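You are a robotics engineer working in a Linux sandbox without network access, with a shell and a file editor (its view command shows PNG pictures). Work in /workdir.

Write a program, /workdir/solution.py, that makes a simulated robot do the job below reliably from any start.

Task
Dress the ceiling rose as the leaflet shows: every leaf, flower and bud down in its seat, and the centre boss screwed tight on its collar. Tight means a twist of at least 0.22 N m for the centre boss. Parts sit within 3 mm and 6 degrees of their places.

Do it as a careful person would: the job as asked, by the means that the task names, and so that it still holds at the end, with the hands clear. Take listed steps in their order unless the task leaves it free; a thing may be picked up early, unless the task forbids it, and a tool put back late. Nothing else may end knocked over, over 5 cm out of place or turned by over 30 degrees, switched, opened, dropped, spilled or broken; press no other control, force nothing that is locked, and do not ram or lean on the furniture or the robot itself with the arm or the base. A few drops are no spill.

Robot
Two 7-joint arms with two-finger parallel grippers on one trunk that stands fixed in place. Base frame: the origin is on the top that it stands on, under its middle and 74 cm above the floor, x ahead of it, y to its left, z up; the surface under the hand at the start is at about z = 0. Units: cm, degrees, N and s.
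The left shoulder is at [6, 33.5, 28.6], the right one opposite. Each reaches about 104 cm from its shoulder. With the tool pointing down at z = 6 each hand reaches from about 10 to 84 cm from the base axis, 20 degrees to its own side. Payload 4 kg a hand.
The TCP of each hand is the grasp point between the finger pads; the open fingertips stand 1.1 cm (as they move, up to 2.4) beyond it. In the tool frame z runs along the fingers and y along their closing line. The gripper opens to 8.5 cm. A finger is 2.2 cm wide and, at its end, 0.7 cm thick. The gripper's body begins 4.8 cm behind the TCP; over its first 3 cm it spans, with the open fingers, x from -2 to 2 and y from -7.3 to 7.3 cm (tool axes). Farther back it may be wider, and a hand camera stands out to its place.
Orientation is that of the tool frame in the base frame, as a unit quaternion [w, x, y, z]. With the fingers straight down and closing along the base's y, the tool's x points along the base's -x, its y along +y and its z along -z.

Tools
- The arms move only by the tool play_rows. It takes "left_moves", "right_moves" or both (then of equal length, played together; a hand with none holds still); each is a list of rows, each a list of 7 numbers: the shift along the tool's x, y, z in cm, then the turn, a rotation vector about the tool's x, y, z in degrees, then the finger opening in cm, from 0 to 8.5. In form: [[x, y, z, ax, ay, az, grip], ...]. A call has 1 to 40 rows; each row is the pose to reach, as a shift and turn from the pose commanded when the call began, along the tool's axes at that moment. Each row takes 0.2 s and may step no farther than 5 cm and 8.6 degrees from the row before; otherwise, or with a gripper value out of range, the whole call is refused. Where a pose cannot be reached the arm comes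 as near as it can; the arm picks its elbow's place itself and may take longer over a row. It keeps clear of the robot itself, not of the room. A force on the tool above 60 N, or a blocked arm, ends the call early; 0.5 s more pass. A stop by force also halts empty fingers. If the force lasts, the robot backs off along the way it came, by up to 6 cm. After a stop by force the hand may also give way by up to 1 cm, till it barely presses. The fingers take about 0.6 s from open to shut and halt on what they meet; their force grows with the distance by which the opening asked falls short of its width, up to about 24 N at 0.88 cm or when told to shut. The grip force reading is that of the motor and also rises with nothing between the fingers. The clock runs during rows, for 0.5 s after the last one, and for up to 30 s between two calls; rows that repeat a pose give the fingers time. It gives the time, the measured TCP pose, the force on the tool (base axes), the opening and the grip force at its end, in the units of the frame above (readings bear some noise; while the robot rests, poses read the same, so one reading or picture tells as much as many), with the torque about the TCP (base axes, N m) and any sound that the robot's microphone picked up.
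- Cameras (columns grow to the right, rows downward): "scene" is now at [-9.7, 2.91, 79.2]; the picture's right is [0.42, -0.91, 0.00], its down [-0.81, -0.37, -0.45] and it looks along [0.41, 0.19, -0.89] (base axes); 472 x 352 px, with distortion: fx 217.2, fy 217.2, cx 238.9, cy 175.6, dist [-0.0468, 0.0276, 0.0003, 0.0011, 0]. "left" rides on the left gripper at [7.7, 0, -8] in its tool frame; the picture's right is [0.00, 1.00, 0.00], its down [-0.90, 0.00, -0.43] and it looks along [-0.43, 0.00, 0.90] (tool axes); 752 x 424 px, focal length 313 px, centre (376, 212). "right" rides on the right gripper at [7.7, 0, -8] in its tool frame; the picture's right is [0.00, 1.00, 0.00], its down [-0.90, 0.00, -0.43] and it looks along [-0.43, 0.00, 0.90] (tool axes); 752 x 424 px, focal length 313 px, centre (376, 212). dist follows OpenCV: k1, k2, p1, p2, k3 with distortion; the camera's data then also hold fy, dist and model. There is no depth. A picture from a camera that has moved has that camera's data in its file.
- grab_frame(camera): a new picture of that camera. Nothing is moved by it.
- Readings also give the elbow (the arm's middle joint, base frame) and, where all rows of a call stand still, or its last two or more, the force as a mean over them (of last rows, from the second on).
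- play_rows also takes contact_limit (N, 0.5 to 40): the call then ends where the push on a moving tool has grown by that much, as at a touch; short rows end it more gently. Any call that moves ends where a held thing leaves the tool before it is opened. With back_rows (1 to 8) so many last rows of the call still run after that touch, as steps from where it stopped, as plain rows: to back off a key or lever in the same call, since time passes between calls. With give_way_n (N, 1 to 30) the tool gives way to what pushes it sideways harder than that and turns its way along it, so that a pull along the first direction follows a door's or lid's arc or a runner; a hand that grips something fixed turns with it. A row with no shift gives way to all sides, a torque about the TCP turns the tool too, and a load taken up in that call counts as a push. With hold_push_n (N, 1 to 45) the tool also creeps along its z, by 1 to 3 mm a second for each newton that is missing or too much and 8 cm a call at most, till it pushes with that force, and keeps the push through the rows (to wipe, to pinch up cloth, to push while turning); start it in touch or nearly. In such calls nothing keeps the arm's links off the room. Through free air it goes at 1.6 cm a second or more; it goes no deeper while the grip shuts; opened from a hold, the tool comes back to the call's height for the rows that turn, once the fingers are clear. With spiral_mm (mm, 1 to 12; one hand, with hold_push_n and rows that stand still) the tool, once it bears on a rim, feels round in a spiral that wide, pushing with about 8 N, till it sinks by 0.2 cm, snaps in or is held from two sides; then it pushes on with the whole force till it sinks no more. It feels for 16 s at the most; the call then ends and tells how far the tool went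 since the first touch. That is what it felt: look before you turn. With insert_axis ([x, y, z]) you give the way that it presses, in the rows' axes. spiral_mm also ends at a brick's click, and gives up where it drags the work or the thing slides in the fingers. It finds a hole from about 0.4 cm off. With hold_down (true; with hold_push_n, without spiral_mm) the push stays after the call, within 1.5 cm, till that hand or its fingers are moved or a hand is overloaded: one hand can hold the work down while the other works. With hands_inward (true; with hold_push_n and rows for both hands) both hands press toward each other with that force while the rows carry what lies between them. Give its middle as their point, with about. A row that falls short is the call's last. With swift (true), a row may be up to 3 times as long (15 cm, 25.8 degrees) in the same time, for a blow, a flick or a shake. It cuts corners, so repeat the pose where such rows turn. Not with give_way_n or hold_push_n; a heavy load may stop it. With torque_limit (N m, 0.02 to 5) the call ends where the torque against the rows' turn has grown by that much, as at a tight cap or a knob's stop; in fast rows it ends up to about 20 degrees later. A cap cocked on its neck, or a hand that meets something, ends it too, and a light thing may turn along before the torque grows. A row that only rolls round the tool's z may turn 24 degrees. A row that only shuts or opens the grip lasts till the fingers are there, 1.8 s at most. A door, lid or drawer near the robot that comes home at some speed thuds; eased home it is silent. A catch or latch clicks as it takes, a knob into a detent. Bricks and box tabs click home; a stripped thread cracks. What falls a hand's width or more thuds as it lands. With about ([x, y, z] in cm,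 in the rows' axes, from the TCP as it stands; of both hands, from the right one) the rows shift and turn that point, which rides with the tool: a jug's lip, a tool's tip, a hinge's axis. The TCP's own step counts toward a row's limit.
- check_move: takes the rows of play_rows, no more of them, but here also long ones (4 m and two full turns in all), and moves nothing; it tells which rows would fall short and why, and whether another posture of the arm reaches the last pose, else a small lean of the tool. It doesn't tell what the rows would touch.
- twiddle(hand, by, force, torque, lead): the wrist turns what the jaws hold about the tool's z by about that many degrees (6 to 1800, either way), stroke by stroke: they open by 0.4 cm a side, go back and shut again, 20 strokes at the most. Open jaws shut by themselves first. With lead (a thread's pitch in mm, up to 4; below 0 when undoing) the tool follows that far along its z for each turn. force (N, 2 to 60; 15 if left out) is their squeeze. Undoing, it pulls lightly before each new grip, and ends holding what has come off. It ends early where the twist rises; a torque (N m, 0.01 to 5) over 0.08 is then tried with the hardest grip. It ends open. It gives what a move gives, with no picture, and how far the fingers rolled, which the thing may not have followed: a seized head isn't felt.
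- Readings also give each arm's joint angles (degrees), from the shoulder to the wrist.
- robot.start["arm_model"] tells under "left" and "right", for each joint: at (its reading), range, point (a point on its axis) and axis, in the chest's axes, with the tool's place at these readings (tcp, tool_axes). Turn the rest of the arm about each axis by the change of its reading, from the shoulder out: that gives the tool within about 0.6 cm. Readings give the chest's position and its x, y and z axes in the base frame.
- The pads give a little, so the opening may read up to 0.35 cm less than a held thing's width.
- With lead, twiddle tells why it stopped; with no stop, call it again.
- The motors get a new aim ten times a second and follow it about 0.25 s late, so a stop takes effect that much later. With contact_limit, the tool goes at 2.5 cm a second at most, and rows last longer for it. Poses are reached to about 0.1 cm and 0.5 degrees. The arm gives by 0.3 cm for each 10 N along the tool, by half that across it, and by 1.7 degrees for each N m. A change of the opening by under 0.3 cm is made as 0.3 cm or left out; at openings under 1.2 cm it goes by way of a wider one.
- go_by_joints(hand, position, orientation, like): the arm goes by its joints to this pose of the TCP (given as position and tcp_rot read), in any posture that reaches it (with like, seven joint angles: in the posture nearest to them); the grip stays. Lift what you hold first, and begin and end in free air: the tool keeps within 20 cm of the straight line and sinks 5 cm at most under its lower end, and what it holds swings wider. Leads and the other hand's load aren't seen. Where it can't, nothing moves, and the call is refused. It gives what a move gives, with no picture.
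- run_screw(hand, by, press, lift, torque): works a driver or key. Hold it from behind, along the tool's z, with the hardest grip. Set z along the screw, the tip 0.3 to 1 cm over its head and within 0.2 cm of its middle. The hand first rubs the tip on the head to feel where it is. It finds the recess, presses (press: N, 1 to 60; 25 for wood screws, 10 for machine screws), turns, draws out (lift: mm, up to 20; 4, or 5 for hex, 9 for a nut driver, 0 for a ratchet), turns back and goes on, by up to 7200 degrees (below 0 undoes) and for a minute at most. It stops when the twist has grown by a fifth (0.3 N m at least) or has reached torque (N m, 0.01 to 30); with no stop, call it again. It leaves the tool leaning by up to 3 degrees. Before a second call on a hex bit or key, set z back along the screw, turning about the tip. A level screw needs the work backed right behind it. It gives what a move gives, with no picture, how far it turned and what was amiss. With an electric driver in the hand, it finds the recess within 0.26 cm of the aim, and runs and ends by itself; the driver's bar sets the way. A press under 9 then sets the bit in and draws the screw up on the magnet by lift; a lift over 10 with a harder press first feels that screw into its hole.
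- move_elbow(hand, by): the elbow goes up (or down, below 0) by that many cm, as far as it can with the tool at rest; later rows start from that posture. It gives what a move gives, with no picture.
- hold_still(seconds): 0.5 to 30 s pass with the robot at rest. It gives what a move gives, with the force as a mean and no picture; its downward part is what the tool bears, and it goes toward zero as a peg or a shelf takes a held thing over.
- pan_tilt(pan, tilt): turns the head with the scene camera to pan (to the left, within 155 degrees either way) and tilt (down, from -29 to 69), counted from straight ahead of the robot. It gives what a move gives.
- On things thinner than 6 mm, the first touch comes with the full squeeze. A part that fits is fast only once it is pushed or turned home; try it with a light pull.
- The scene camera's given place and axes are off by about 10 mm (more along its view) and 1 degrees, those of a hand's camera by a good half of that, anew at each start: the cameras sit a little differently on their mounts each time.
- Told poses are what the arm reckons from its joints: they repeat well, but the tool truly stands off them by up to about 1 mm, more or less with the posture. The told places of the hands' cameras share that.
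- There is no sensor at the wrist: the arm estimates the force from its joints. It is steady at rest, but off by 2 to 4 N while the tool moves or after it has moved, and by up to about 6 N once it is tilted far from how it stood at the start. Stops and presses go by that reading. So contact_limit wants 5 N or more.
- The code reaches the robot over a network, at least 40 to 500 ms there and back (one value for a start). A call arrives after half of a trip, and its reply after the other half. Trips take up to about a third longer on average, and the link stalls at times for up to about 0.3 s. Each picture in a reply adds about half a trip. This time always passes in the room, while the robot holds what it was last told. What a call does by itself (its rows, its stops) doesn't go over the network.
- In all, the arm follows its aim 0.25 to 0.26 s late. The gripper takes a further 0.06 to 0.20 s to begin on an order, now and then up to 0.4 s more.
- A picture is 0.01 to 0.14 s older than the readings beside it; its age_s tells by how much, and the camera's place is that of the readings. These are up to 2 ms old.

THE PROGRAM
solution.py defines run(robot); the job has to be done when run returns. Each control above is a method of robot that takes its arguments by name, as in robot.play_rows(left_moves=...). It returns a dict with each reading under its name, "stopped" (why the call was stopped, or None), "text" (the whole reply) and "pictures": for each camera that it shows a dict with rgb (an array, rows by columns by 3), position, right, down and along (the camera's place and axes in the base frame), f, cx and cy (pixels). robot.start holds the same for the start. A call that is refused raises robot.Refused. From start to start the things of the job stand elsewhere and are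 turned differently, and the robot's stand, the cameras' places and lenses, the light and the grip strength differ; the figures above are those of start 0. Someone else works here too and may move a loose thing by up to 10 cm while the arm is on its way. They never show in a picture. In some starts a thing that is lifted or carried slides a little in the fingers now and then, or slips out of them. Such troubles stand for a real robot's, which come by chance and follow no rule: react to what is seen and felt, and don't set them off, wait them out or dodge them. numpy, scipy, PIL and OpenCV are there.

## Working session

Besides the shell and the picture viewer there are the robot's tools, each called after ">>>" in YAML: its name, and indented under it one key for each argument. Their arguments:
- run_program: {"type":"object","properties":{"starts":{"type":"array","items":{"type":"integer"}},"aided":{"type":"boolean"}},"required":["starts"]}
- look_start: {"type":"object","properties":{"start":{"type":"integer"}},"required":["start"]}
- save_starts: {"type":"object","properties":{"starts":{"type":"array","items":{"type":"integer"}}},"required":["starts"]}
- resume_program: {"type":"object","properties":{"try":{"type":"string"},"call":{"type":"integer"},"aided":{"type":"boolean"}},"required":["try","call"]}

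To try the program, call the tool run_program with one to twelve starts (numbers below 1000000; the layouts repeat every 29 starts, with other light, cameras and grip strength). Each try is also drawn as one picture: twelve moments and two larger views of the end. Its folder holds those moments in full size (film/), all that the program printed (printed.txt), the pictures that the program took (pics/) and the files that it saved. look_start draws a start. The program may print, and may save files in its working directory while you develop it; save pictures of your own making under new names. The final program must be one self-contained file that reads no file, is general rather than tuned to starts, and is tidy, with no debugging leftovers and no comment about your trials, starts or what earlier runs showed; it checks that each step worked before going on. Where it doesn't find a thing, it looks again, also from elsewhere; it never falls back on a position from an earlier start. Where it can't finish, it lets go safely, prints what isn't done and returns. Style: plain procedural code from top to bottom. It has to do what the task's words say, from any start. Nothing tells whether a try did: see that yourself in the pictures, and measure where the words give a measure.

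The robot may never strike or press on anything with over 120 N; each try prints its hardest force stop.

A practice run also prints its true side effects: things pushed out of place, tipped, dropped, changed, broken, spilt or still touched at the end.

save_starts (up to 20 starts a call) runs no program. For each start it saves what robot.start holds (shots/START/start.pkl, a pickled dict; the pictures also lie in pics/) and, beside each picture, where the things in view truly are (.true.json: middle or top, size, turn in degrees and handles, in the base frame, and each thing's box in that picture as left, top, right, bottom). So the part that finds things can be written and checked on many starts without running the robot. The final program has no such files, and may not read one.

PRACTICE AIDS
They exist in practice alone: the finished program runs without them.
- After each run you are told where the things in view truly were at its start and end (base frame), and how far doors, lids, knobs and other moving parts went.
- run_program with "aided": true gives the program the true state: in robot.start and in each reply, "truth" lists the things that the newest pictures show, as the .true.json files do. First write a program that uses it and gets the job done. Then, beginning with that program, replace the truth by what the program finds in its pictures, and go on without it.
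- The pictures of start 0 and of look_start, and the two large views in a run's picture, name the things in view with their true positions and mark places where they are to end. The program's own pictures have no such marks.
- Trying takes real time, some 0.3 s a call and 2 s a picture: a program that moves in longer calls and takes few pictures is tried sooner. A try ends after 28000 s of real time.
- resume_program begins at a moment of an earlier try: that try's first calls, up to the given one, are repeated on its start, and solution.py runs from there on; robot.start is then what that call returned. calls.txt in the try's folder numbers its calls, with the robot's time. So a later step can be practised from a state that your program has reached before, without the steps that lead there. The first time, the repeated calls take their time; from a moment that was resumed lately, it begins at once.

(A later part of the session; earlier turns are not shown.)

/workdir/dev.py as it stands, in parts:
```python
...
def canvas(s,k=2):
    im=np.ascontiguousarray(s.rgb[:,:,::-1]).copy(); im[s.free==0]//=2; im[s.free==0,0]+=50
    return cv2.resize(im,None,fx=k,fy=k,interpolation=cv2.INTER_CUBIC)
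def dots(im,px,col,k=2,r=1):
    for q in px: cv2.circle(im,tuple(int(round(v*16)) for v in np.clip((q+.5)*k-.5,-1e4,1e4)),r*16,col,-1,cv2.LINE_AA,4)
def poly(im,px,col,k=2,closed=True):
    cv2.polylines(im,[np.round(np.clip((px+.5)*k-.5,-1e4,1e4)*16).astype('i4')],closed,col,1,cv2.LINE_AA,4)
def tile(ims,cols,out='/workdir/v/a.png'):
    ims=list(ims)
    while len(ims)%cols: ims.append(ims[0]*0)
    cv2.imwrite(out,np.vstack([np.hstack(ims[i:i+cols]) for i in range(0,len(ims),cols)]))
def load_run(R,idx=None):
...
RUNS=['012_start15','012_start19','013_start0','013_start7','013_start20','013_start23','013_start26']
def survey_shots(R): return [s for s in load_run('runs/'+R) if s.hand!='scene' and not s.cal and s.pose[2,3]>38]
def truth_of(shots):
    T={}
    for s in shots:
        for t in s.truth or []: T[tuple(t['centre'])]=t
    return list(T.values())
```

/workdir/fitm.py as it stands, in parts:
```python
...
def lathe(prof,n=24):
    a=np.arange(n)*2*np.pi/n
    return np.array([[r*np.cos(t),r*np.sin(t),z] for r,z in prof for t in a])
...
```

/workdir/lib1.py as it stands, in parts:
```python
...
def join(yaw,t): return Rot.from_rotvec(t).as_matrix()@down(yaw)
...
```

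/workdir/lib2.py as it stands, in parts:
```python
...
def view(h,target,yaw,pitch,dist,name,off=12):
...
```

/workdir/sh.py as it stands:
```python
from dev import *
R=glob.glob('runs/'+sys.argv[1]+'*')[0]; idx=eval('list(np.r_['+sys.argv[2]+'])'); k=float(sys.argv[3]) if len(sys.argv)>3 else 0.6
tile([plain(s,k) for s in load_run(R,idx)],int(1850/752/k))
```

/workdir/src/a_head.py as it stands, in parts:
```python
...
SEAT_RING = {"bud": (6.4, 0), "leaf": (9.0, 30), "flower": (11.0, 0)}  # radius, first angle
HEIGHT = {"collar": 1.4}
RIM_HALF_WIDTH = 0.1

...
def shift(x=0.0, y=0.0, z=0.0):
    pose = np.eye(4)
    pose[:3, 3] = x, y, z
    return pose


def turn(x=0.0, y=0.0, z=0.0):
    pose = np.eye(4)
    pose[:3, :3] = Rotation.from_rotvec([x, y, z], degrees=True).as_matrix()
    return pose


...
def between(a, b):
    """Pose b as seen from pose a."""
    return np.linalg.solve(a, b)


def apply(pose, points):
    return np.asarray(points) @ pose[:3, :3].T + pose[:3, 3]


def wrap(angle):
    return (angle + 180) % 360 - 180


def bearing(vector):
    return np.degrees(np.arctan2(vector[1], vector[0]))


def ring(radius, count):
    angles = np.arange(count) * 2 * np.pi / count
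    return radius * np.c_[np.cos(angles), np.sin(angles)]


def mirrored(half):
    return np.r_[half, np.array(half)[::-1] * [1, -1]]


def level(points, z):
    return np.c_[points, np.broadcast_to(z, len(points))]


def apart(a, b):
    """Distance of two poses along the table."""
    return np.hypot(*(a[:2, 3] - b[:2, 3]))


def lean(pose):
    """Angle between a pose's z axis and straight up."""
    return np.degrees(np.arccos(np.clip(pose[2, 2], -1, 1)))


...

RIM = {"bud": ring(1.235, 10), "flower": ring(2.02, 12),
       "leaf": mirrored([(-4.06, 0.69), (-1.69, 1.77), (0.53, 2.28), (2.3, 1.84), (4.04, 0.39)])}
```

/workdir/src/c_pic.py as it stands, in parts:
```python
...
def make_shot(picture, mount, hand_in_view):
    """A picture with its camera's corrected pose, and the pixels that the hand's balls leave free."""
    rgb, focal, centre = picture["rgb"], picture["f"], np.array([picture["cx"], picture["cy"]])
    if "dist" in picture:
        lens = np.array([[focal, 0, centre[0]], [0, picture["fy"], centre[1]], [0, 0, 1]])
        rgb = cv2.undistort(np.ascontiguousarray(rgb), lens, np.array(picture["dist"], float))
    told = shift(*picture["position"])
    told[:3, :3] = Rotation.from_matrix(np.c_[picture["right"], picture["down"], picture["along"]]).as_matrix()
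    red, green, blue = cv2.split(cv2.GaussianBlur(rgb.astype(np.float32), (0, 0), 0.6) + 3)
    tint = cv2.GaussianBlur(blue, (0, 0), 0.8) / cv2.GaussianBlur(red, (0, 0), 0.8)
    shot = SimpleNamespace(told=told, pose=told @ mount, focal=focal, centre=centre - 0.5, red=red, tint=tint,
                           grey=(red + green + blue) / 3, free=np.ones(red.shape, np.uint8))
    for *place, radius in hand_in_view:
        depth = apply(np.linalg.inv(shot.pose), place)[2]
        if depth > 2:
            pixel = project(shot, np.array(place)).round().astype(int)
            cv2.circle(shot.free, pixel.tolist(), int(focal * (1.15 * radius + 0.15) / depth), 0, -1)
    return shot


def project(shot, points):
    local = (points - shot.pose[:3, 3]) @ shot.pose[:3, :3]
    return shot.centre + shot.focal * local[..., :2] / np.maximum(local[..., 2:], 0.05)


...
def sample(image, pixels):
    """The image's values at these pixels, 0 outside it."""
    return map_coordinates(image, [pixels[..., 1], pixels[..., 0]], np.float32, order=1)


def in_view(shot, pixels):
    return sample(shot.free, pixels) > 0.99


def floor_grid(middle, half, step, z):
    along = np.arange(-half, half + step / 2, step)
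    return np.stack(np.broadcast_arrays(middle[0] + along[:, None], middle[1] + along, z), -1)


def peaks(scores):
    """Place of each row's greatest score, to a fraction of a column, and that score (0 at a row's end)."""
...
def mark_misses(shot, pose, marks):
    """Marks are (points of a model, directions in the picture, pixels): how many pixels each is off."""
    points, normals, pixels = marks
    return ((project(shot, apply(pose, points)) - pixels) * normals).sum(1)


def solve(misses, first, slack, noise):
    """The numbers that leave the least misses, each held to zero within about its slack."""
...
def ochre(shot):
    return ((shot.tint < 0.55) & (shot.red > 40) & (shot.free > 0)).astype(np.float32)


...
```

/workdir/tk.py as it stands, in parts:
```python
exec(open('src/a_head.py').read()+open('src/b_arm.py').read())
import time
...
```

```bash
cd /workdir; export OMP_NUM_THREADS=1; cat > t.py <<'E'
from dev import *
S=survey_shots(RUNS[2])
print(len(S))
for t in truth_of(S): print({k:v for k,v in t.items() if k!='box'})
E
python3 t.py | cut -c1-260; cat fitm.py | head -80; python3 sh.py 013_start0 10:16,26:32 0.8
```

```text
15
{'name': 'plaster leaf', 'centre': [15.3, 74.7, 1.0], 'size': [7.6, 4.0, 2.0], 'yaw': -109.0, 'tilt': 0, 'foot_top_z': [0.0, 2.0]}
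{'name': 'plaster flower', 'centre': [10.1, -7.2, 1.0], 'size': [3.4, 3.4, 2.0], 'yaw': -94.0, 'tilt': 0, 'foot_top_z': [0.0, 2.0]}
{'name': 'plaster bud', 'centre': [11.3, 23.7, 1.3], 'size': [1.8, 1.8, 2.6], 'yaw': -71.0, 'tilt': 0, 'foot_top_z': [0.0, 2.6]}
{'name': 'plaster leaf', 'centre': [49.8, 60.9, 1.0], 'size': [7.6, 4.0, 2.0], 'yaw': 27.0, 'tilt': 0, 'foot_top_z': [0.0, 2.0]}
{'name': 'plaster flower', 'centre': [21.5, -11.4, 1.0], 'size': [3.4, 3.4, 2.0], 'yaw': -136.0, 'tilt': 0, 'foot_top_z': [0.0, 2.0]}
{'name': 'plaster bud', 'centre': [42.6, -0.3, 1.3], 'size': [1.8, 1.8, 2.6], 'yaw': 156.0, 'tilt': 0, 'foot_top_z': [0.0, 2.6]}
{'name': 'plaster leaf', 'centre': [25.6, 64.9, 1.0], 'size': [7.6, 4.0, 2.0], 'yaw': 114.0, 'tilt': 0, 'foot_top_z': [0.0, 2.0]}
{'name': 'plaster flower', 'centre': [39.0, 7.9, 1.0], 'size': [3.4, 3.4, 2.0], 'yaw': 13.0, 'tilt': 0, 'foot_top_z': [0.0, 2.0]}
{'name': 'plaster bud', 'centre': [5.6, 6.6, 1.3], 'size': [1.8, 1.8, 2.6], 'yaw': -16.0, 'tilt': 0, 'foot_top_z': [0.0, 2.6]}
{'name': 'plaster leaf', 'centre': [22.0, 44.5, 1.0], 'size': [7.6, 4.0, 2.0], 'yaw': 20.0, 'tilt': 0, 'foot_top_z': [0.0, 2.0]}
{'name': 'plaster flower', 'centre': [21.9, 0.1, 1.0], 'size': [3.4, 3.4, 2.0], 'yaw': 145.0, 'tilt': 0, 'foot_top_z': [0.0, 2.0]}
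{'name': 'plaster bud', 'centre': [3.9, -15.3, 1.3], 'size': [1.8, 1.8, 2.6], 'yaw': -123.0, 'tilt': 0, 'foot_top_z': [0.0, 2.6]}
{'name': 'plaster leaf', 'centre': [0.4, 45.4, 1.0], 'size': [7.6, 4.0, 2.0], 'yaw': -89.0, 'tilt': 0, 'foot_top_z': [0.0, 2.0]}
{'name': 'plaster flower', 'centre': [10.1, 12.7, 1.0], 'size': [3.4, 3.4, 2.0], 'yaw': -86.0, 'tilt': 0, 'foot_top_z': [0.0, 2.0]}
{'name': 'plaster bud', 'centre': [25.6, -5.1, 1.3], 'size': [1.8, 1.8, 2.6], 'yaw': 178.0, 'tilt': 0, 'foot_top_z': [0.0, 2.6]}
{'name': 'plaster leaf', 'centre': [11.0, 55.7, 1.0], 'size': [7.6, 4.0, 2.0], 'yaw': 159.0, 'tilt': 0, 'foot_top_z': [0.0, 2.0]}
{'name': 'plaster flower', 'centre': [36.5, 1.1, 1.0], 'size': [3.4, 3.4, 2.0], 'yaw': 145.0, 'tilt': 0, 'foot_top_z': [0.0, 2.0]}
{'name': 'plaster bud', 'centre': [19.9, -16.5, 1.3], 'size': [1.8, 1.8, 2.6], 'yaw': 69.0, 'tilt': 0, 'foot_top_z': [0.0, 2.6]}
from ba import *
from scipy.ndimage import map_coordinates, gaussian_filter1d
def hull_of(pic,P):
    uv=project(pic,P).astype('f4')
    h=uv[cv2.convexHull(uv,returnPoints=False)[:,0]]
    uv=project(pic,P); h=uv[cv2.convexHull(uv.astype('f4'),returnPoints=False)[:,0]]
    e=np.roll(h,-1,0)-h; L=np.linalg.norm(e,axis=1); n=np.stack([e[:,1],-e[:,0]],1)/np.maximum(L,1e-9)[:,None]
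    return h,e,L,n
def sdist(pic,P,q):
    h,e,L,n=hull_of(pic,P); k=L>1e-3
    return (q@n[k].T-(h[k]*n[k]).sum(1)).max(1)
def edges(pic,P,rng,N=80):
    h,e,L,n=hull_of(pic,P)
    s=(np.arange(N)+.5)/N*L.sum(); cs=np.r_[0,np.cumsum(L)]; i=np.searchsorted(cs,s)-1
    q=h[i]+e[i]*((s-cs[i])/L[i])[:,None]; n=n[i]
    t=np.arange(-rng-2,rng+2.01,.5)
    if 'g' not in pic: pic['g']=cv2.GaussianBlur(pic['rgb'].astype('f4').mean(2),(0,0),.6)
    S=q[:,None]+n[:,None]*t[None,:,None]
    pr=map_coordinates(pic['g'],[S[...,1],S[...,0]],order=1,mode='nearest')
    lg=-gaussian_filter1d(np.log(pr+5),1.5,axis=1,order=1)*2
    g=-gaussian_filter1d(pr,1.5,axis=1,order=1)*2
    out=[];
    for a in range(N):
        v=lg[a]; pk=[j for j in range(3,len(t)-3) if v[j]>=v[j-1] and v[j]>v[j+1] and v[j]>0.09 and v[j]>0.3*v.max()]
        if not pk: continue
        j=pk[-1]; w=g[a]
        for _ in range(3):
            if 1<j and w[j-1]>w[j]: j-=1
        d=w[j-1]-2*w[j]+w[j+1]
        if d>=0: continue
        out.append(q[a]+n[a]*(t[j]+0.5*np.clip(0.5*(w[j-1]-w[j+1])/d,-1,1)))
    out=np.array(out).reshape(-1,2)
    return out[(out[:,0]>2)&(out[:,0]<749)&(out[:,1]>2)&(out[:,1]<421)]
def lathe(prof,n=24):
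    a=np.arange(n)*2*np.pi/n
    return np.array([[r*np.cos(t),r*np.sin(t),z] for r,z in prof for t in a])
def place(M,p,R): return M@R.T+p
def fit(pics,build,x0,sig,rngs=(10,6,4,3,3)):
    x0=np.array(x0,float); x=x0.copy(); sig=np.array(sig,float)
    for rng in rngs:
        E=[edges(p,build(x),rng) for p in pics]
        def f(x):
            P=build(x); return np.concatenate([sdist(p,P,e) for p,e in zip(pics,E)]+[(x-x0)/sig*0.5])
        s=least_squares(f,x,loss='soft_l1',f_scale=0.7,diff_step=None,x_scale=sig); x=s.x
    print('res',np.median(np.abs(s.fun)),[len(e) for e in E])
    return x,E
def show(pics,P,E,out,n=330):
    ims=[]
    for p,e in zip(pics,E):
        h=hull_of(p,P)[0]; c=(h.max(0)+h.min(0))/2; k=n/(np.ptp(h,axis=0).max()*1.25)
        M=np.array([[k,0,n/2-k*c[0]],[0,k,n/2-k*c[1]]])
        im=cv2.warpAffine(np.ascontiguousarray(p['rgb'][:,:,::-1]),M,(n,n),flags=cv2.INTER_CUBIC)
        cv2.polylines(im,[np.round((h*k+M[:,2])*16).astype('i4')],True,(0,255,0),1,cv2.LINE_AA,4)
        for q in e*k+M[:,2]: cv2.circle(im,(int(round(q[0])),int(round(q[1]))),1,(0,0,255),-1)
        ims.append(im[::-1,::-1])
    while len(ims)%5: ims.append(ims[0]*0)
    cv2.imwrite(out,np.vstack([np.hstack(ims[i:i+5]) for i in range(0,len(ims),5)]))
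def Rz(d): return Rot.from_euler('z',d,degrees=True).as_matrix()
def Ry(d): return Rot.from_euler('y',d,degrees=True).as_matrix()
```

View /workdir/v/a.png

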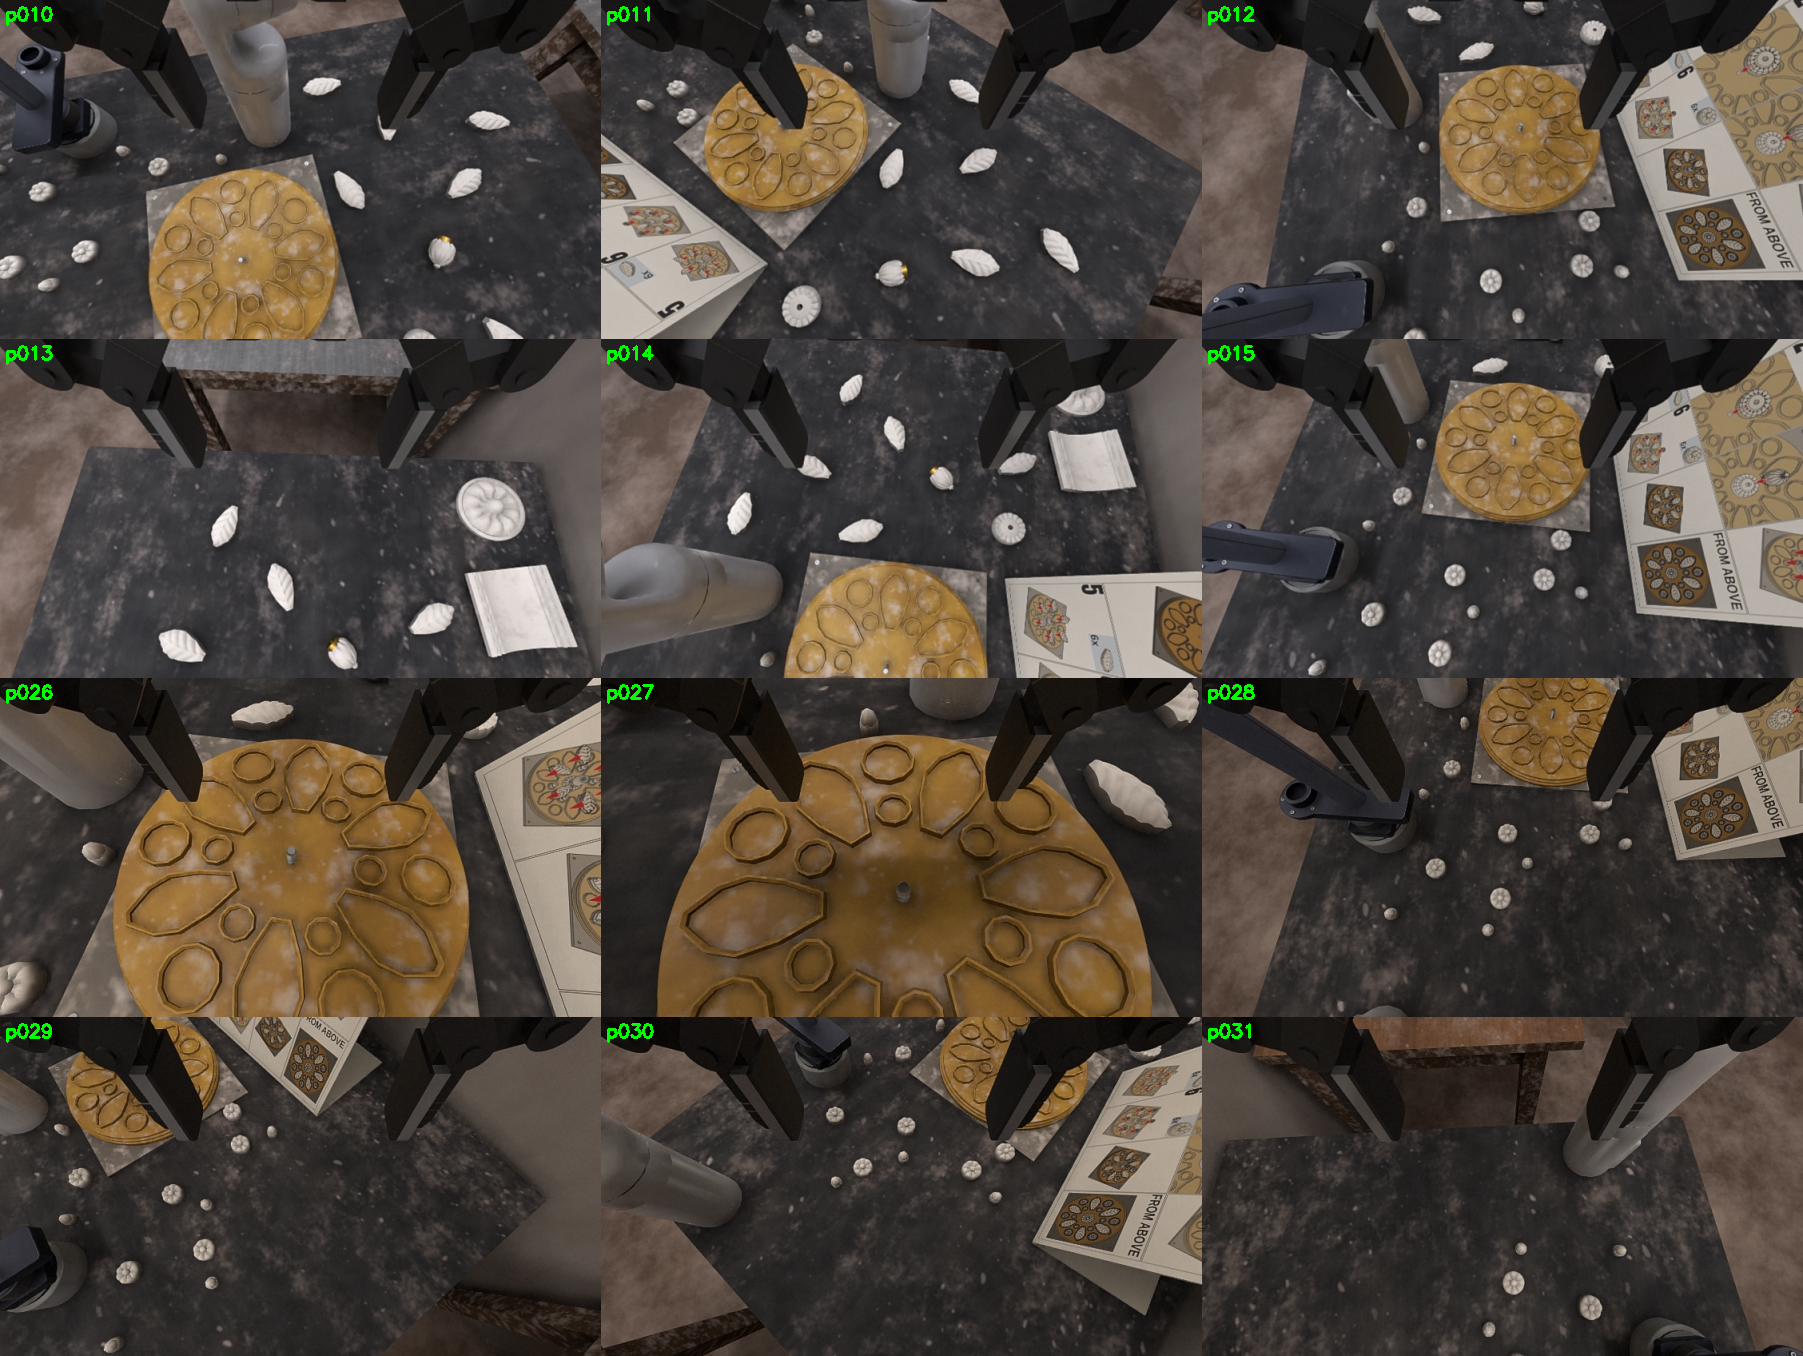

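```bash
cd /workdir; export OMP_NUM_THREADS=1; python3 - <<'E'
import re
s=open('src/a_head.py').read()
s=s.replace('HEIGHT = {"collar": 1.4}\n','HEIGHT = {"collar": 1.4, "boss": 5.0, "bud": 2.6, "leaf": 2.0, "flower": 2.0}\n')
s=s.replace('''RIM = {"bud"''','''def lathe(*profile):
    return np.concatenate([level(ring(radius, 24), z) for radius, z in profile])


# Each part stands on z = 0 of its own frame; a leaf's tip points along x. The boss's brass foot is left out.
LEAF = mirrored([(-3.8, 0.49), (-1.63, 1.5), (0.62, 2.0), (2.21, 1.61), (3.8, 0.27)])
SHAPE = {"collar": lathe((2.81, 0), (2.81, 0.95), (2.69, 1.21), (1.5, 1.4)),
         "boss": lathe((1.3, 0.75), (1.54, 0.96), (1.81, 1.6), (1.81, 2.35), (1.73, 3.1), (1.36, 3.74), (0.3, 4.7)),
         "bud": lathe((0.9, 0), (0.92, 1.11), (0.74, 1.77), (0.6, 2.09), (0.21, 2.47)),
         "leaf": np.r_[level(LEAF, 0), level(LEAF, 1.05), [(-1.6, 0, 1.8), (0.6, 0, 2), (2.2, 0, 1.8)]],
         "flower": lathe((1.7, 0), (1.71, 1.07), (1.56, 1.44), (0.3, 2))}
LYING_BOSS = shift(-2.5, 0, 1.8) @ turn(y=90)
RIM = {"bud"''')
open('src/a_head.py','w').write(s)
s=open('src/c_pic.py').read()
s=s.replace('''    shot = SimpleNamespace(told=told, pose=told @ mount, focal=focal, centre=centre - 0.5, red=red, tint=tint,
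                           grey=(red + green + blue) / 3, free=np.ones(red.shape, np.uint8))''','''    white = np.log((red + green + blue) / 3 * np.minimum(tint / 0.7, 1) ** 2 + 2)
    shot = SimpleNamespace(told=told, pose=told @ mount, focal=focal, centre=centre - 0.5, red=red, tint=tint,
                           white=white, free=np.ones(red.shape, np.uint8))''')
s=s.replace("(1.15 * radius + 0.15)","(1.15 * radius + 0.2)").replace("shot.tint < 0.55","shot.tint < 0.62")
open('src/c_pic.py','w').write(s)
E
cat > src/c_qparts.py <<'E'


# ---------------------------------------------------------------- the loose parts

def new_part(kind, place, rest=np.eye(4)):
    """A part whose pose is place @ rest: place is level, rest is the way it stands or lies there."""
    return SimpleNamespace(kind=kind, place=place, rest=rest, points=apply(rest, SHAPE[kind]), score=0.0)


def outline(shot, pose, points, count=60):
    """Points along the outline of a convex model in the picture, with outward directions and pixels."""
    pixels = project(shot, apply(pose, points))
    corners = cv2.convexHull(pixels.astype(np.float32), returnPoints=False)[:, 0]
    corners = np.r_[corners, corners[0]]
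    edges = np.diff(pixels[corners], axis=0)
    lengths = np.linalg.norm(edges, axis=1) + 1e-9
    run = np.interp((np.arange(count) + 0.5) / count * lengths.sum(), np.r_[0, lengths.cumsum()], np.arange(len(corners)))
    edge, share = run.astype(int), run[:, None] % 1
    spots = points[corners[edge]] * (1 - share) + points[corners[edge + 1]] * share
    return spots, edges[edge, ::-1] * [1, -1] / lengths[edge, None], project(shot, apply(pose, spots))


def pixels_per_cm(shot, pose):
    return shot.focal / max(2.0, between(shot.pose, pose)[2, 3])


def outline_marks(shot, pose, points, reach):
    """Where the white ends, within reach cm of the model's outline."""
    spots, normals, pixels = outline(shot, pose, points)
    half = 1.5 + reach * pixels_per_cm(shot, pose)
    offsets = np.arange(-half, half + 0.01, 0.5)
    lines = pixels[:, None] + normals[:, None] * offsets[:, None]
    across = np.stack([sample(shot.white, lines + k * normals[:, None, ::-1] * [1, -1]) for k in (-1, 0, 1)]).mean(0)
    fall = -gaussian_filter1d(np.exp(0.5 * (across - across.mean())), 1.5, order=1, mode="nearest") * 4
    place, strength = peaks(np.where(fall > 0, fall, 0) * (1 + 0.3 * offsets / half))
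    good = (strength > 0.06) & in_view(shot, lines).all(1)
    return spots[good], normals[good], (pixels + normals * (0.5 * place - half)[:, None])[good]


def contrast(shot, pose, points):
    """How well a white thing on darker ground fills this outline (0 to 1), and the share of it in view."""
    _, normals, pixels = outline(shot, pose, points)
    step = normals * (1.2 + 0.12 * pixels_per_cm(shot, pose))
    seen = in_view(shot, pixels - step) & in_view(shot, pixels + step)
    drop = sample(shot.white, pixels - step) - sample(shot.white, pixels + step)
    return (drop[seen] / 0.6).clip(-0.3, 1).sum() / max(1, seen.sum()), seen.mean()


def brass_seen(shot, part):
    """How much of the boss's foot shows as brass (0 to 1)."""
    pixels = project(shot, apply(part.place @ part.rest, lathe((1.1, 0.1), (1.1, 0.4))))
    return min(1, 5 * (sample(shot.tint, pixels) < 0.55)[in_view(shot, pixels)].sum() / len(pixels))


def rate_part(shots, part):
    scores = []
    for shot in shots:
        score, share = contrast(shot, part.place, part.points)
        if part.kind == "boss" and lean(part.rest) > 45:
            score += 0.25 * brass_seen(shot, part) - 0.15
        if share > 0.6:
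            scores.append(score - 0.3 * (1 - share))
    part.score = np.mean(sorted(scores)[-3:]) if scores else 0.0


def fit_part(shots, part, reaches):
    """Move the part over its level till its outline lies on the edges in these pictures."""
    for reach in reaches:
        marks = [outline_marks(shot, part.place, part.points, reach) for shot in shots]

        def moved(numbers):
            return part.place @ shift(*numbers[:2]) @ turn(z=numbers[2])

        def misses(numbers):
            pose = moved(numbers)
            return np.concatenate([mark_misses(shot, pose, seen) for shot, seen in zip(shots, marks)])
        part.place = moved(solve(misses, np.zeros(3), (2, 2, 30), 0.7))
    rate_part(shots, part)


def white_patches(shot, z):
    """Middle, direction, length and width of each white patch of a part's size, seen on the level z."""
    step = min(0.25, 0.008 * (shot.pose[2, 3] - z))
    grid = floor_grid(shot.pose[:2, 3] + shot.pose[:2, 2] * 0.5 * shot.pose[2, 3], 1.3 * (shot.pose[2, 3] - z), step, z)
    pixels = project(shot, grid)
    seen = in_view(shot, pixels)
    white = cv2.GaussianBlur(sample(shot.white, pixels), (0, 0), 0.15 / step)
    window = np.ones((int(7 / step) | 1,) * 2, np.uint8)
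    above = (white - cv2.dilate(cv2.erode(np.where(cv2.erode(np.uint8(seen), window[:9, :9]), white, 9), window), window)) * seen
    patches = []
    for threshold in (0.7, 0.95, 1.2):
        for contour in cv2.findContours(np.uint8(above > threshold), cv2.RETR_EXTERNAL, cv2.CHAIN_APPROX_SIMPLE)[0]:
            m = cv2.moments(contour)
            if 1 < m["m00"] * step**2 < 45:
                spread, axes = np.linalg.eigh(np.array([[m["mu02"], m["mu11"]], [m["mu11"], m["mu20"]]]) / m["m00"])
                middle = grid[0, 0, :2] + step * np.array([m["m01"], m["m10"]]) / m["m00"]
                patches.append((middle, bearing(axes[:, 1]), *(4 * step * np.sqrt(spread[::-1].clip(0)))))
    return patches


def guesses(shot, z):
    """The parts that the white patches might be."""
    for middle, yaw, length, width in white_patches(shot, z + 1.3):
        place = shift(*middle, z) @ turn(z=yaw)
        if width < 2.6 and length < 4:
            yield new_part("bud", place)
        if 2.2 < width < 4.5 and length < 5.5:
            yield new_part("flower", place)
        if 4.5 < width and length < 7.5:
            yield new_part("collar", place)
        if 2.5 < width < 5.3 and 5.3 < length < 9:
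            yield from (new_part("leaf", place @ turn(z=flip)) for flip in (0, 180))
        if 2.8 < width < 4.8 and 3.4 < length < 6.3:
            options = [new_part("boss", place @ turn(z=spin), LYING_BOSS) for spin in range(0, 360, 30)]
            yield max(options, key=lambda part: brass_seen(shot, part) + contrast(shot, part.place, part.points)[0])


def alike(a, b):
    turned = abs(bearing(between(a.place, b.place)[:, 0])) > 30 and (a.kind == "leaf" or lean(a.rest) > 45)
    return a.kind == b.kind and apart(a.place, b.place) < 0.7 and not turned


def find_parts(shots, shows):
    """The parts in these pictures; shows(shot, place) tells whether a picture shows that place on the table."""
    tried = []
    for part in (part for shot in shots for part in guesses(shot, 0) if shows(shot, part.place)):
        views = [shot for shot in shots if shows(shot, part.place)]
        if not any(alike(part, other) for other in tried):
            fit_part(views, part, (0.7, 0.4, 0.2))
            tried.append(part)
    parts = []
    for part in sorted(tried, key=lambda part: -part.score):
        if part.score > 0.3 and all(apart(part.place, other.place) > 2.8 for other in parts):
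            parts.append(part)
    return parts
E
cat > t.py <<'E'
from dev import *
for R in RUNS:
    S=survey_shots(R); T=truth_of([s for s in load_run('runs/'+R)]); rose=S[0].rose
    def shows(s,place):
        l=between(rose,place)[:3,3]
        if not(-41<l[0]<32 and abs(l[1])<60) or max(abs(l[:2]))<15: return False
        return in_view(s,project(s,place[None,:3,3]+[0,0,1]))[0] and apart(s.pose,place)<1.3*s.pose[2,3]
    t=time.time(); P=find_parts(S,shows); print(R,len(S),time.time()-t)
    out=[]
    for p in P:
        d=[np.hypot(*(np.array(t['centre'][:2])-p.place[:2,3])) for t in T]; i=int(np.argmin(d))
        if d[i]<2: out.append('%s%s %.2f d%.2f%s'%(p.kind[:3],'' if p.kind in T[i]['name'] else '!!!'+T[i]['name'],p.score,d[i],' y%.0f'%wrap(bearing(p.place[:,0])-T[i]['yaw']) if p.kind=='leaf' else '')); T.pop(i)
        else: out.append('[%s %.2f (%.0f,%.0f)]'%(p.kind,p.score,*between(rose,p.place)[:2,3]))
        if not T: T=[{'centre':[999,999]}]
    print(' | '.join(out)); print('MISSED',[(t.get('name'),t['centre']) for t in T if 'name' in t])
E
python3 t.py
```

```text
012_start15 16 6.166448354721069
[boss 1.09 (18,38)] | lea 1.00 d0.07 y0 | flo 1.00 d0.14 | [collar 1.00 (-2,47)] | bud 1.00 d0.15 | flo 1.00 d0.08 | flo 1.00 d0.06 | flo 1.00 d0.07 | bud 1.00 d0.18 | flo 1.00 d0.05 | lea 1.00 d0.13 y-1 | lea 1.00 d0.09 y-0 | [bud 1.00 (9,-19)] | flo 1.00 d0.17 | lea 0.99 d0.20 y-0 | lea 0.98 d0.16 y-0 | bud 0.95 d0.03 | bud 0.89 d0.07 | bud 0.87 d0.12 | lea 0.81 d0.21 y-1 | [leaf 0.66 (-19,-18)] | [bud 0.58 (32,-11)] | [bud 0.57 (26,-10)] | [bud 0.54 (29,-5)] | [bud 0.49 (27,-15)] | [bud 0.48 (30,-13)] | [bud 0.45 (30,-1)] | [bud 0.43 (29,-10)] | [leaf 0.43 (25,3)] | [bud 0.43 (-23,-16)] | [bud 0.43 (-16,-16)] | [bud 0.41 (24,-6)] | [bud 0.39 (28,42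)] | [bud 0.39 (-13,-44)] | [bud 0.39 (-26,-6)] | [bud 0.36 (30,32)] | [bud 0.30 (25,38)]
MISSED []
012_start19 14 5.91178560256958
[boss 1.08 (-23,23)] | [collar 1.00 (14,27)] | lea 1.00 d0.11 y1 | lea 1.00 d0.01 y1 | lea 1.00 d0.11 y2 | lea 1.00 d0.17 y0 | flo 1.00 d0.05 | bud 1.00 d0.06 | lea 0.99 d0.09 y1 | bud 0.99 d0.09 | flo 0.98 d0.20 | bud 0.98 d0.09 | bud 0.98 d0.10 | bud 0.98 d0.15 | flo 0.98 d0.29 | bud 0.97 d0.13 | flo 0.97 d0.09 | flo 0.97 d0.31 | flo 0.96 d0.11 | lea 0.88 d0.45 y4 | [bud 0.61 (25,-19)] | [bud 0.55 (26,-13)] | [bud 0.55 (30,32)] | [bud 0.51 (26,-16)] | [bud 0.48 (29,42)] | [bud 0.46 (29,-15)] | [boss 0.45 (24,-11)] | [bud 0.44 (28,-20)] | [leaf 0.42 (24,19)] | [leaf 0.42 (-32,23)] | [bud 0.40 (25,38)] | [bud 0.37 (31,-23)] | [bud 0.37 (28,14)] | [bud 0.35 (-28,-17)] | [flower 0.35 (27,-10)] | [bud 0.33 (-28,49)] | [bud 0.32 (26,6)]
MISSED []
013_start0 15 4.749509334564209
[boss 1.10 (6,31)] | bud 1.00 d0.15 | flo 1.00 d0.12 | flo 1.00 d0.15 | bud 1.00 d0.25 | flo 1.00 d0.17 | bud 1.00 d0.22 | bud 1.00 d0.10 | flo 1.00 d0.19 | lea 1.00 d0.14 y0 | lea 1.00 d0.20 y-1 | lea 1.00 d0.12 y0 | [collar 1.00 (19,23)] | lea 0.99 d0.41 y-0 | bud 0.99 d0.10 | flo 0.99 d0.21 | lea 0.99 d0.27 y-0 | flo 0.99 d0.09 | bud 0.94 d0.04 | lea 0.90 d0.21 y3 | [bud 0.65 (18,34)] | [bud 0.62 (32,-22)] | [bud 0.59 (29,-24)] | [bud 0.56 (-29,23)] | [bud 0.56 (29,-7)] | [bud 0.55 (29,-20)] | [bud 0.53 (30,-15)] | [bud 0.52 (30,-11)] | [bud 0.52 (28,43)] | [bud 0.52 (25,-19)] | [bud 0.49 (29,-4)] | [leaf 0.47 (-28,-22)] | [bud 0.47 (27,-16)] | [bud 0.47 (31,-18)] | [bud 0.45 (30,32)] | [boss 0.41 (19,12)] | [bud 0.33 (20,8)] | [bud 0.33 (-24,-54)] | [bud 0.30 (25,1)]
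MISSED []
013_start7 14 5.370582342147827
[boss 1.10 (5,34)] | lea 1.00 d0.08 y1 | lea 1.00 d0.28 y1 | [collar 1.00 (-18,31)] | bud 1.00 d0.11 | [flower 1.00 (18,-24)] | flo 1.00 d0.16 | bud 1.00 d0.08 | bud 1.00 d0.17 | flo 1.00 d0.12 | flo 1.00 d0.22 | bud 1.00 d0.12 | bud 1.00 d0.18 | flo 1.00 d0.28 | lea 1.00 d0.14 y-1 | flo 1.00 d0.25 | [bud 1.00 (8,-19)] | lea 0.99 d0.06 y0 | lea 0.97 d0.13 y1 | lea 0.86 d0.32 y1 | [bud 0.66 (6,21)] | [bud 0.62 (29,-12)] | [bud 0.61 (29,-21)] | [bud 0.57 (27,-15)] | [bud 0.56 (32,-18)] | [bud 0.53 (29,-18)] | [bud 0.52 (29,-15)] | [bud 0.50 (32,-10)] | [bud 0.50 (28,42)] | [bud 0.49 (32,-22)] | [bud 0.47 (30,32)] | [flower 0.40 (-31,11)] | [bud 0.37 (-29,-19)] | [bud 0.37 (29,-9)] | [boss 0.36 (29,-5)] | [bud 0.34 (24,15)] | [bud 0.32 (29,7)]
MISSED []
013_start20 15 4.418323040008545
[boss 1.10 (19,36)] | col 1.00 d0.07 | lea 1.00 d0.17 y0 | lea 1.00 d0.11 y-0 | lea 1.00 d0.13 y-0 | lea 1.00 d0.19 y-0 | flo 1.00 d0.26 | flo 1.00 d0.28 | flo 1.00 d0.18 | bud 1.00 d0.17 | lea 1.00 d0.28 y1 | bud 1.00 d0.25 | flo 1.00 d0.13 | flo 0.98 d0.15 | bud 0.98 d0.12 | bud 0.98 d0.25 | bud 0.98 d0.07 | flo 0.94 d0.22 | lea 0.85 d0.33 y-1 | bud 0.79 d0.22 | [bud 0.50 (27,-21)] | [bud 0.49 (30,32)] | [bud 0.45 (27,-17)] | [leaf 0.43 (26,19)] | [bud 0.41 (-23,44)] | [bud 0.39 (25,38)] | [bud 0.37 (-25,17)] | [bud 0.37 (28,43)] | [bud 0.36 (-35,16)] | [bud 0.34 (30,-19)] | [bud 0.32 (29,-13)] | [bud 0.32 (-19,49)] | [bud 0.31 (30,-16)]
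MISSED []
013_start23 13 4.159748792648315
[boss 1.07 (9,33)] | bud 1.00 d0.16 | [bud 1.00 (-17,-19)] | flo 1.00 d0.17 | flo 1.00 d0.14 | bud 1.00 d0.10 | bud 1.00 d0.18 | flo 1.00 d0.19 | lea 1.00 d0.11 y1 | bud 1.00 d0.12 | flo 1.00 d0.09 | lea 1.00 d0.36 y-0 | bud 1.00 d0.23 | lea 0.99 d0.28 y1 | lea 0.99 d0.44 y2 | flo 0.98 d0.19 | [collar 0.98 (13,24)] | lea 0.98 d0.26 y2 | lea 0.98 d0.24 y1 | flo 0.91 d0.38 | [bud 0.54 (-36,5)] | [bud 0.54 (28,43)] | [bud 0.53 (-38,-4)] | [bud 0.50 (28,-20)] | [bud 0.49 (25,-17)] | [bud 0.48 (25,-14)] | [bud 0.45 (30,32)] | [bud 0.45 (29,-3)] | [bud 0.44 (27,-12)] | [flower 0.33 (29,1)] | [bud 0.30 (31,-15)]
MISSED []
013_start26 14 5.486302614212036
[boss 1.10 (12,32)] | lea 1.00 d0.04 y-0 | lea 1.00 d0.28 y1 | bud 1.00 d0.04 | lea 1.00 d0.06 y-1 | bud 1.00 d0.05 | flo 1.00 d0.13 | [bud 1.00 (11,-24)] | flo 1.00 d0.04 | flo 1.00 d0.17 | bud 1.00 d0.13 | bud 1.00 d0.00 | flo 1.00 d0.12 | lea 1.00 d0.32 y-1 | flo 1.00 d0.23 | lea 1.00 d0.10 y0 | [collar 0.99 (26,19)] | flo 0.98 d0.26 | lea 0.98 d0.13 y0 | bud 0.91 d0.27 | [leaf 0.56 (25,10)] | [bud 0.53 (30,-20)] | [bud 0.51 (30,-23)] | [bud 0.49 (29,-16)] | [bud 0.42 (25,-24)] | [bud 0.41 (-36,-1)] | [bud 0.41 (28,43)] | [bud 0.40 (29,-8)] | [bud 0.39 (26,-29)] | [bud 0.39 (26,-21)] | [bud 0.35 (-40,-3)] | [bud 0.34 (30,-4)] | [bud 0.31 (29,32)]
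MISSED []
```

```bash
cd /workdir; export OMP_NUM_THREADS=1; cat > t1.py <<'E'
from dev import *
def whiteness(shots, grid):
    layers = []
    for shot in shots:
        pixels = project(shot, grid)
        seen = in_view(shot, pixels) & (np.linalg.norm(grid - shot.pose[:3, 3], axis=2) < 1.7 * shot.pose[2, 3])
        white = sample(shot.white, pixels)
        layers.append(np.where(seen, white - np.percentile(white[seen], 25), 9))
    least = np.min(layers, 0)
    return np.where(least < 9, least, 0).astype(np.float32)
def find_leaflet(white, grid):
    spots = floor_grid((0, 0), 25, 0.5, 0); found=[]
    for yaw in range(-30, 31):
        x, y, _ = np.moveaxis(apply(turn(z=-yaw), spots), 2, 0)
        inside = (x > 0) & (x < 1.5) & (np.abs(y) < 21)
        outside = (np.abs(x + 0.25) < 1.75) & (np.abs(y) < 24) & ~inside
        score = cv2.filter2D(white.clip(0, 1), -1, inside / inside.sum() - outside / outside.sum())
        found.append((score.max(), *grid.reshape(-1, 3)[score.argmax(), :2], yaw))
    return max(found)
ims=[]
for R in RUNS:
    S=survey_shots(R); rose=S[0].rose; grid=floor_grid(rose[:2,3],65,0.5,0)
    w=whiteness(S,grid); t=time.time(); sc,x,y,yaw=find_leaflet(w,grid); L=shift(x,y)@turn(z=yaw)
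    def tent(n):
        W,D,H,B=n[3:]; return apply(L@shift(*n[:2])@turn(z=n[2]),[(a,s*W,h) for a,h in((0,0),(D,H),(B,0)) for s in(-1,1)])
    n=np.array([0,0,0,21,20,26,28.])
    for reach in (14,8,5,3,3):
        M=[]
        P=tent(n)
        for s in S:
            for a,b,sg in ((0,1,1),(1,3,1),(2,0,1),(3,2,1)):
                for u in np.linspace(.05,.95,14):
                    p=P[a]*(1-u)+P[b]*u; 
                    if between(s.pose,shift(*p))[2,3]<8: continue
                    q=project(s,p); d=project(s,p+(P[b]-P[a])*.01)-q; nn=d[::-1]*[1,-1]/np.linalg.norm(d)
                    c=project(s,p+(P[:4].mean(0)-p)*.02)-q
                    if nn@c>0: nn=-nn
                    o=np.arange(-reach,reach+.1,.5); ln=q+nn*o[:,None]
                    if not in_view(s,ln).all(): continue
                    f=-gaussian_filter1d(sample(s.white,ln),1.5,order=1,mode='nearest'); j=f.argmax()
                    if f[j]>0.08 and 0<j<len(o)-1: M.append((s,a,b,u,nn,ln[j]))
        def f(n):
            P=tent(n); return np.array([(project(s,P[a]*(1-u)+P[b]*u)-q)@nn for s,a,b,u,nn,q in M]+[n[6]-28])
        r=least_squares(f,n,loss='cauchy',f_scale=1.5); n=r.x
    print(R,round(sc,2),between(rose,L)[:2,3],yaw,n,np.median(np.abs(r.fun)),np.bincount([m[1] for m in M]))
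    im=cv2.cvtColor(np.uint8((w*150).clip(0,255)),8); ims.append(cv2.resize(im[::-1,::-1],None,fx=1.7,fy=1.7))
    if R==RUNS[2]:
        c=[]
        for s in S:
            im=canvas(s,0.6); P=tent(n); poly(im,project(s,P[[0,1,3,2]]),(0,255,0),.6); dots(im,project(s,P[4:]),(0,0,255),.6,3); c.append(im)
        tile(c,4,'v/b.png')
tile(ims,4)
E
python3 t1.py
```

```text
012_start15 0.87 [23.521  3.875] -2 [ -3.042   0.7     1.395  21.567 -14.879 -10.54   28.   ] 1.098233561123522 [ 4  6 23 27]
012_start19 0.79 [21.998 -0.6  ] 0 [-0.373 -0.067  0.841 21.115  6.226 12.359 28.   ] 0.7464366670489339 [101  85  51   4]
013_start0 0.83 [21.009 -6.471] 6 [-0.345 -0.065  0.61  21.114  3.016  6.6   28.   ] 0.49255040071947426 [116  67 112  19]
013_start7 0.78 [23.003  1.456] -1 [ -2.39   -1.029   3.097  18.965 -15.711  -5.9    28.   ] 1.172310324857688 [ 5  7  9 35]
013_start20 0.9 [22.998 -0.574] 0 [-0.028  0.464  0.686 21.115  8.982 16.555 28.   ] 0.5077720216550917 [75 72 32  3]
013_start23 0.84 [22.502  0.406] -4 [ -3.831  -1.376  -0.054  22.123 -11.933  -7.779  28.   ] 0.5728290999894198 [ 3  4  3 16]
013_start26 0.85 [22.579 -9.31 ] -4 [-0.123  0.955  0.683 21.035  2.046  5.462 28.   ] 0.837073080522418 [116 128  51  14]
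```

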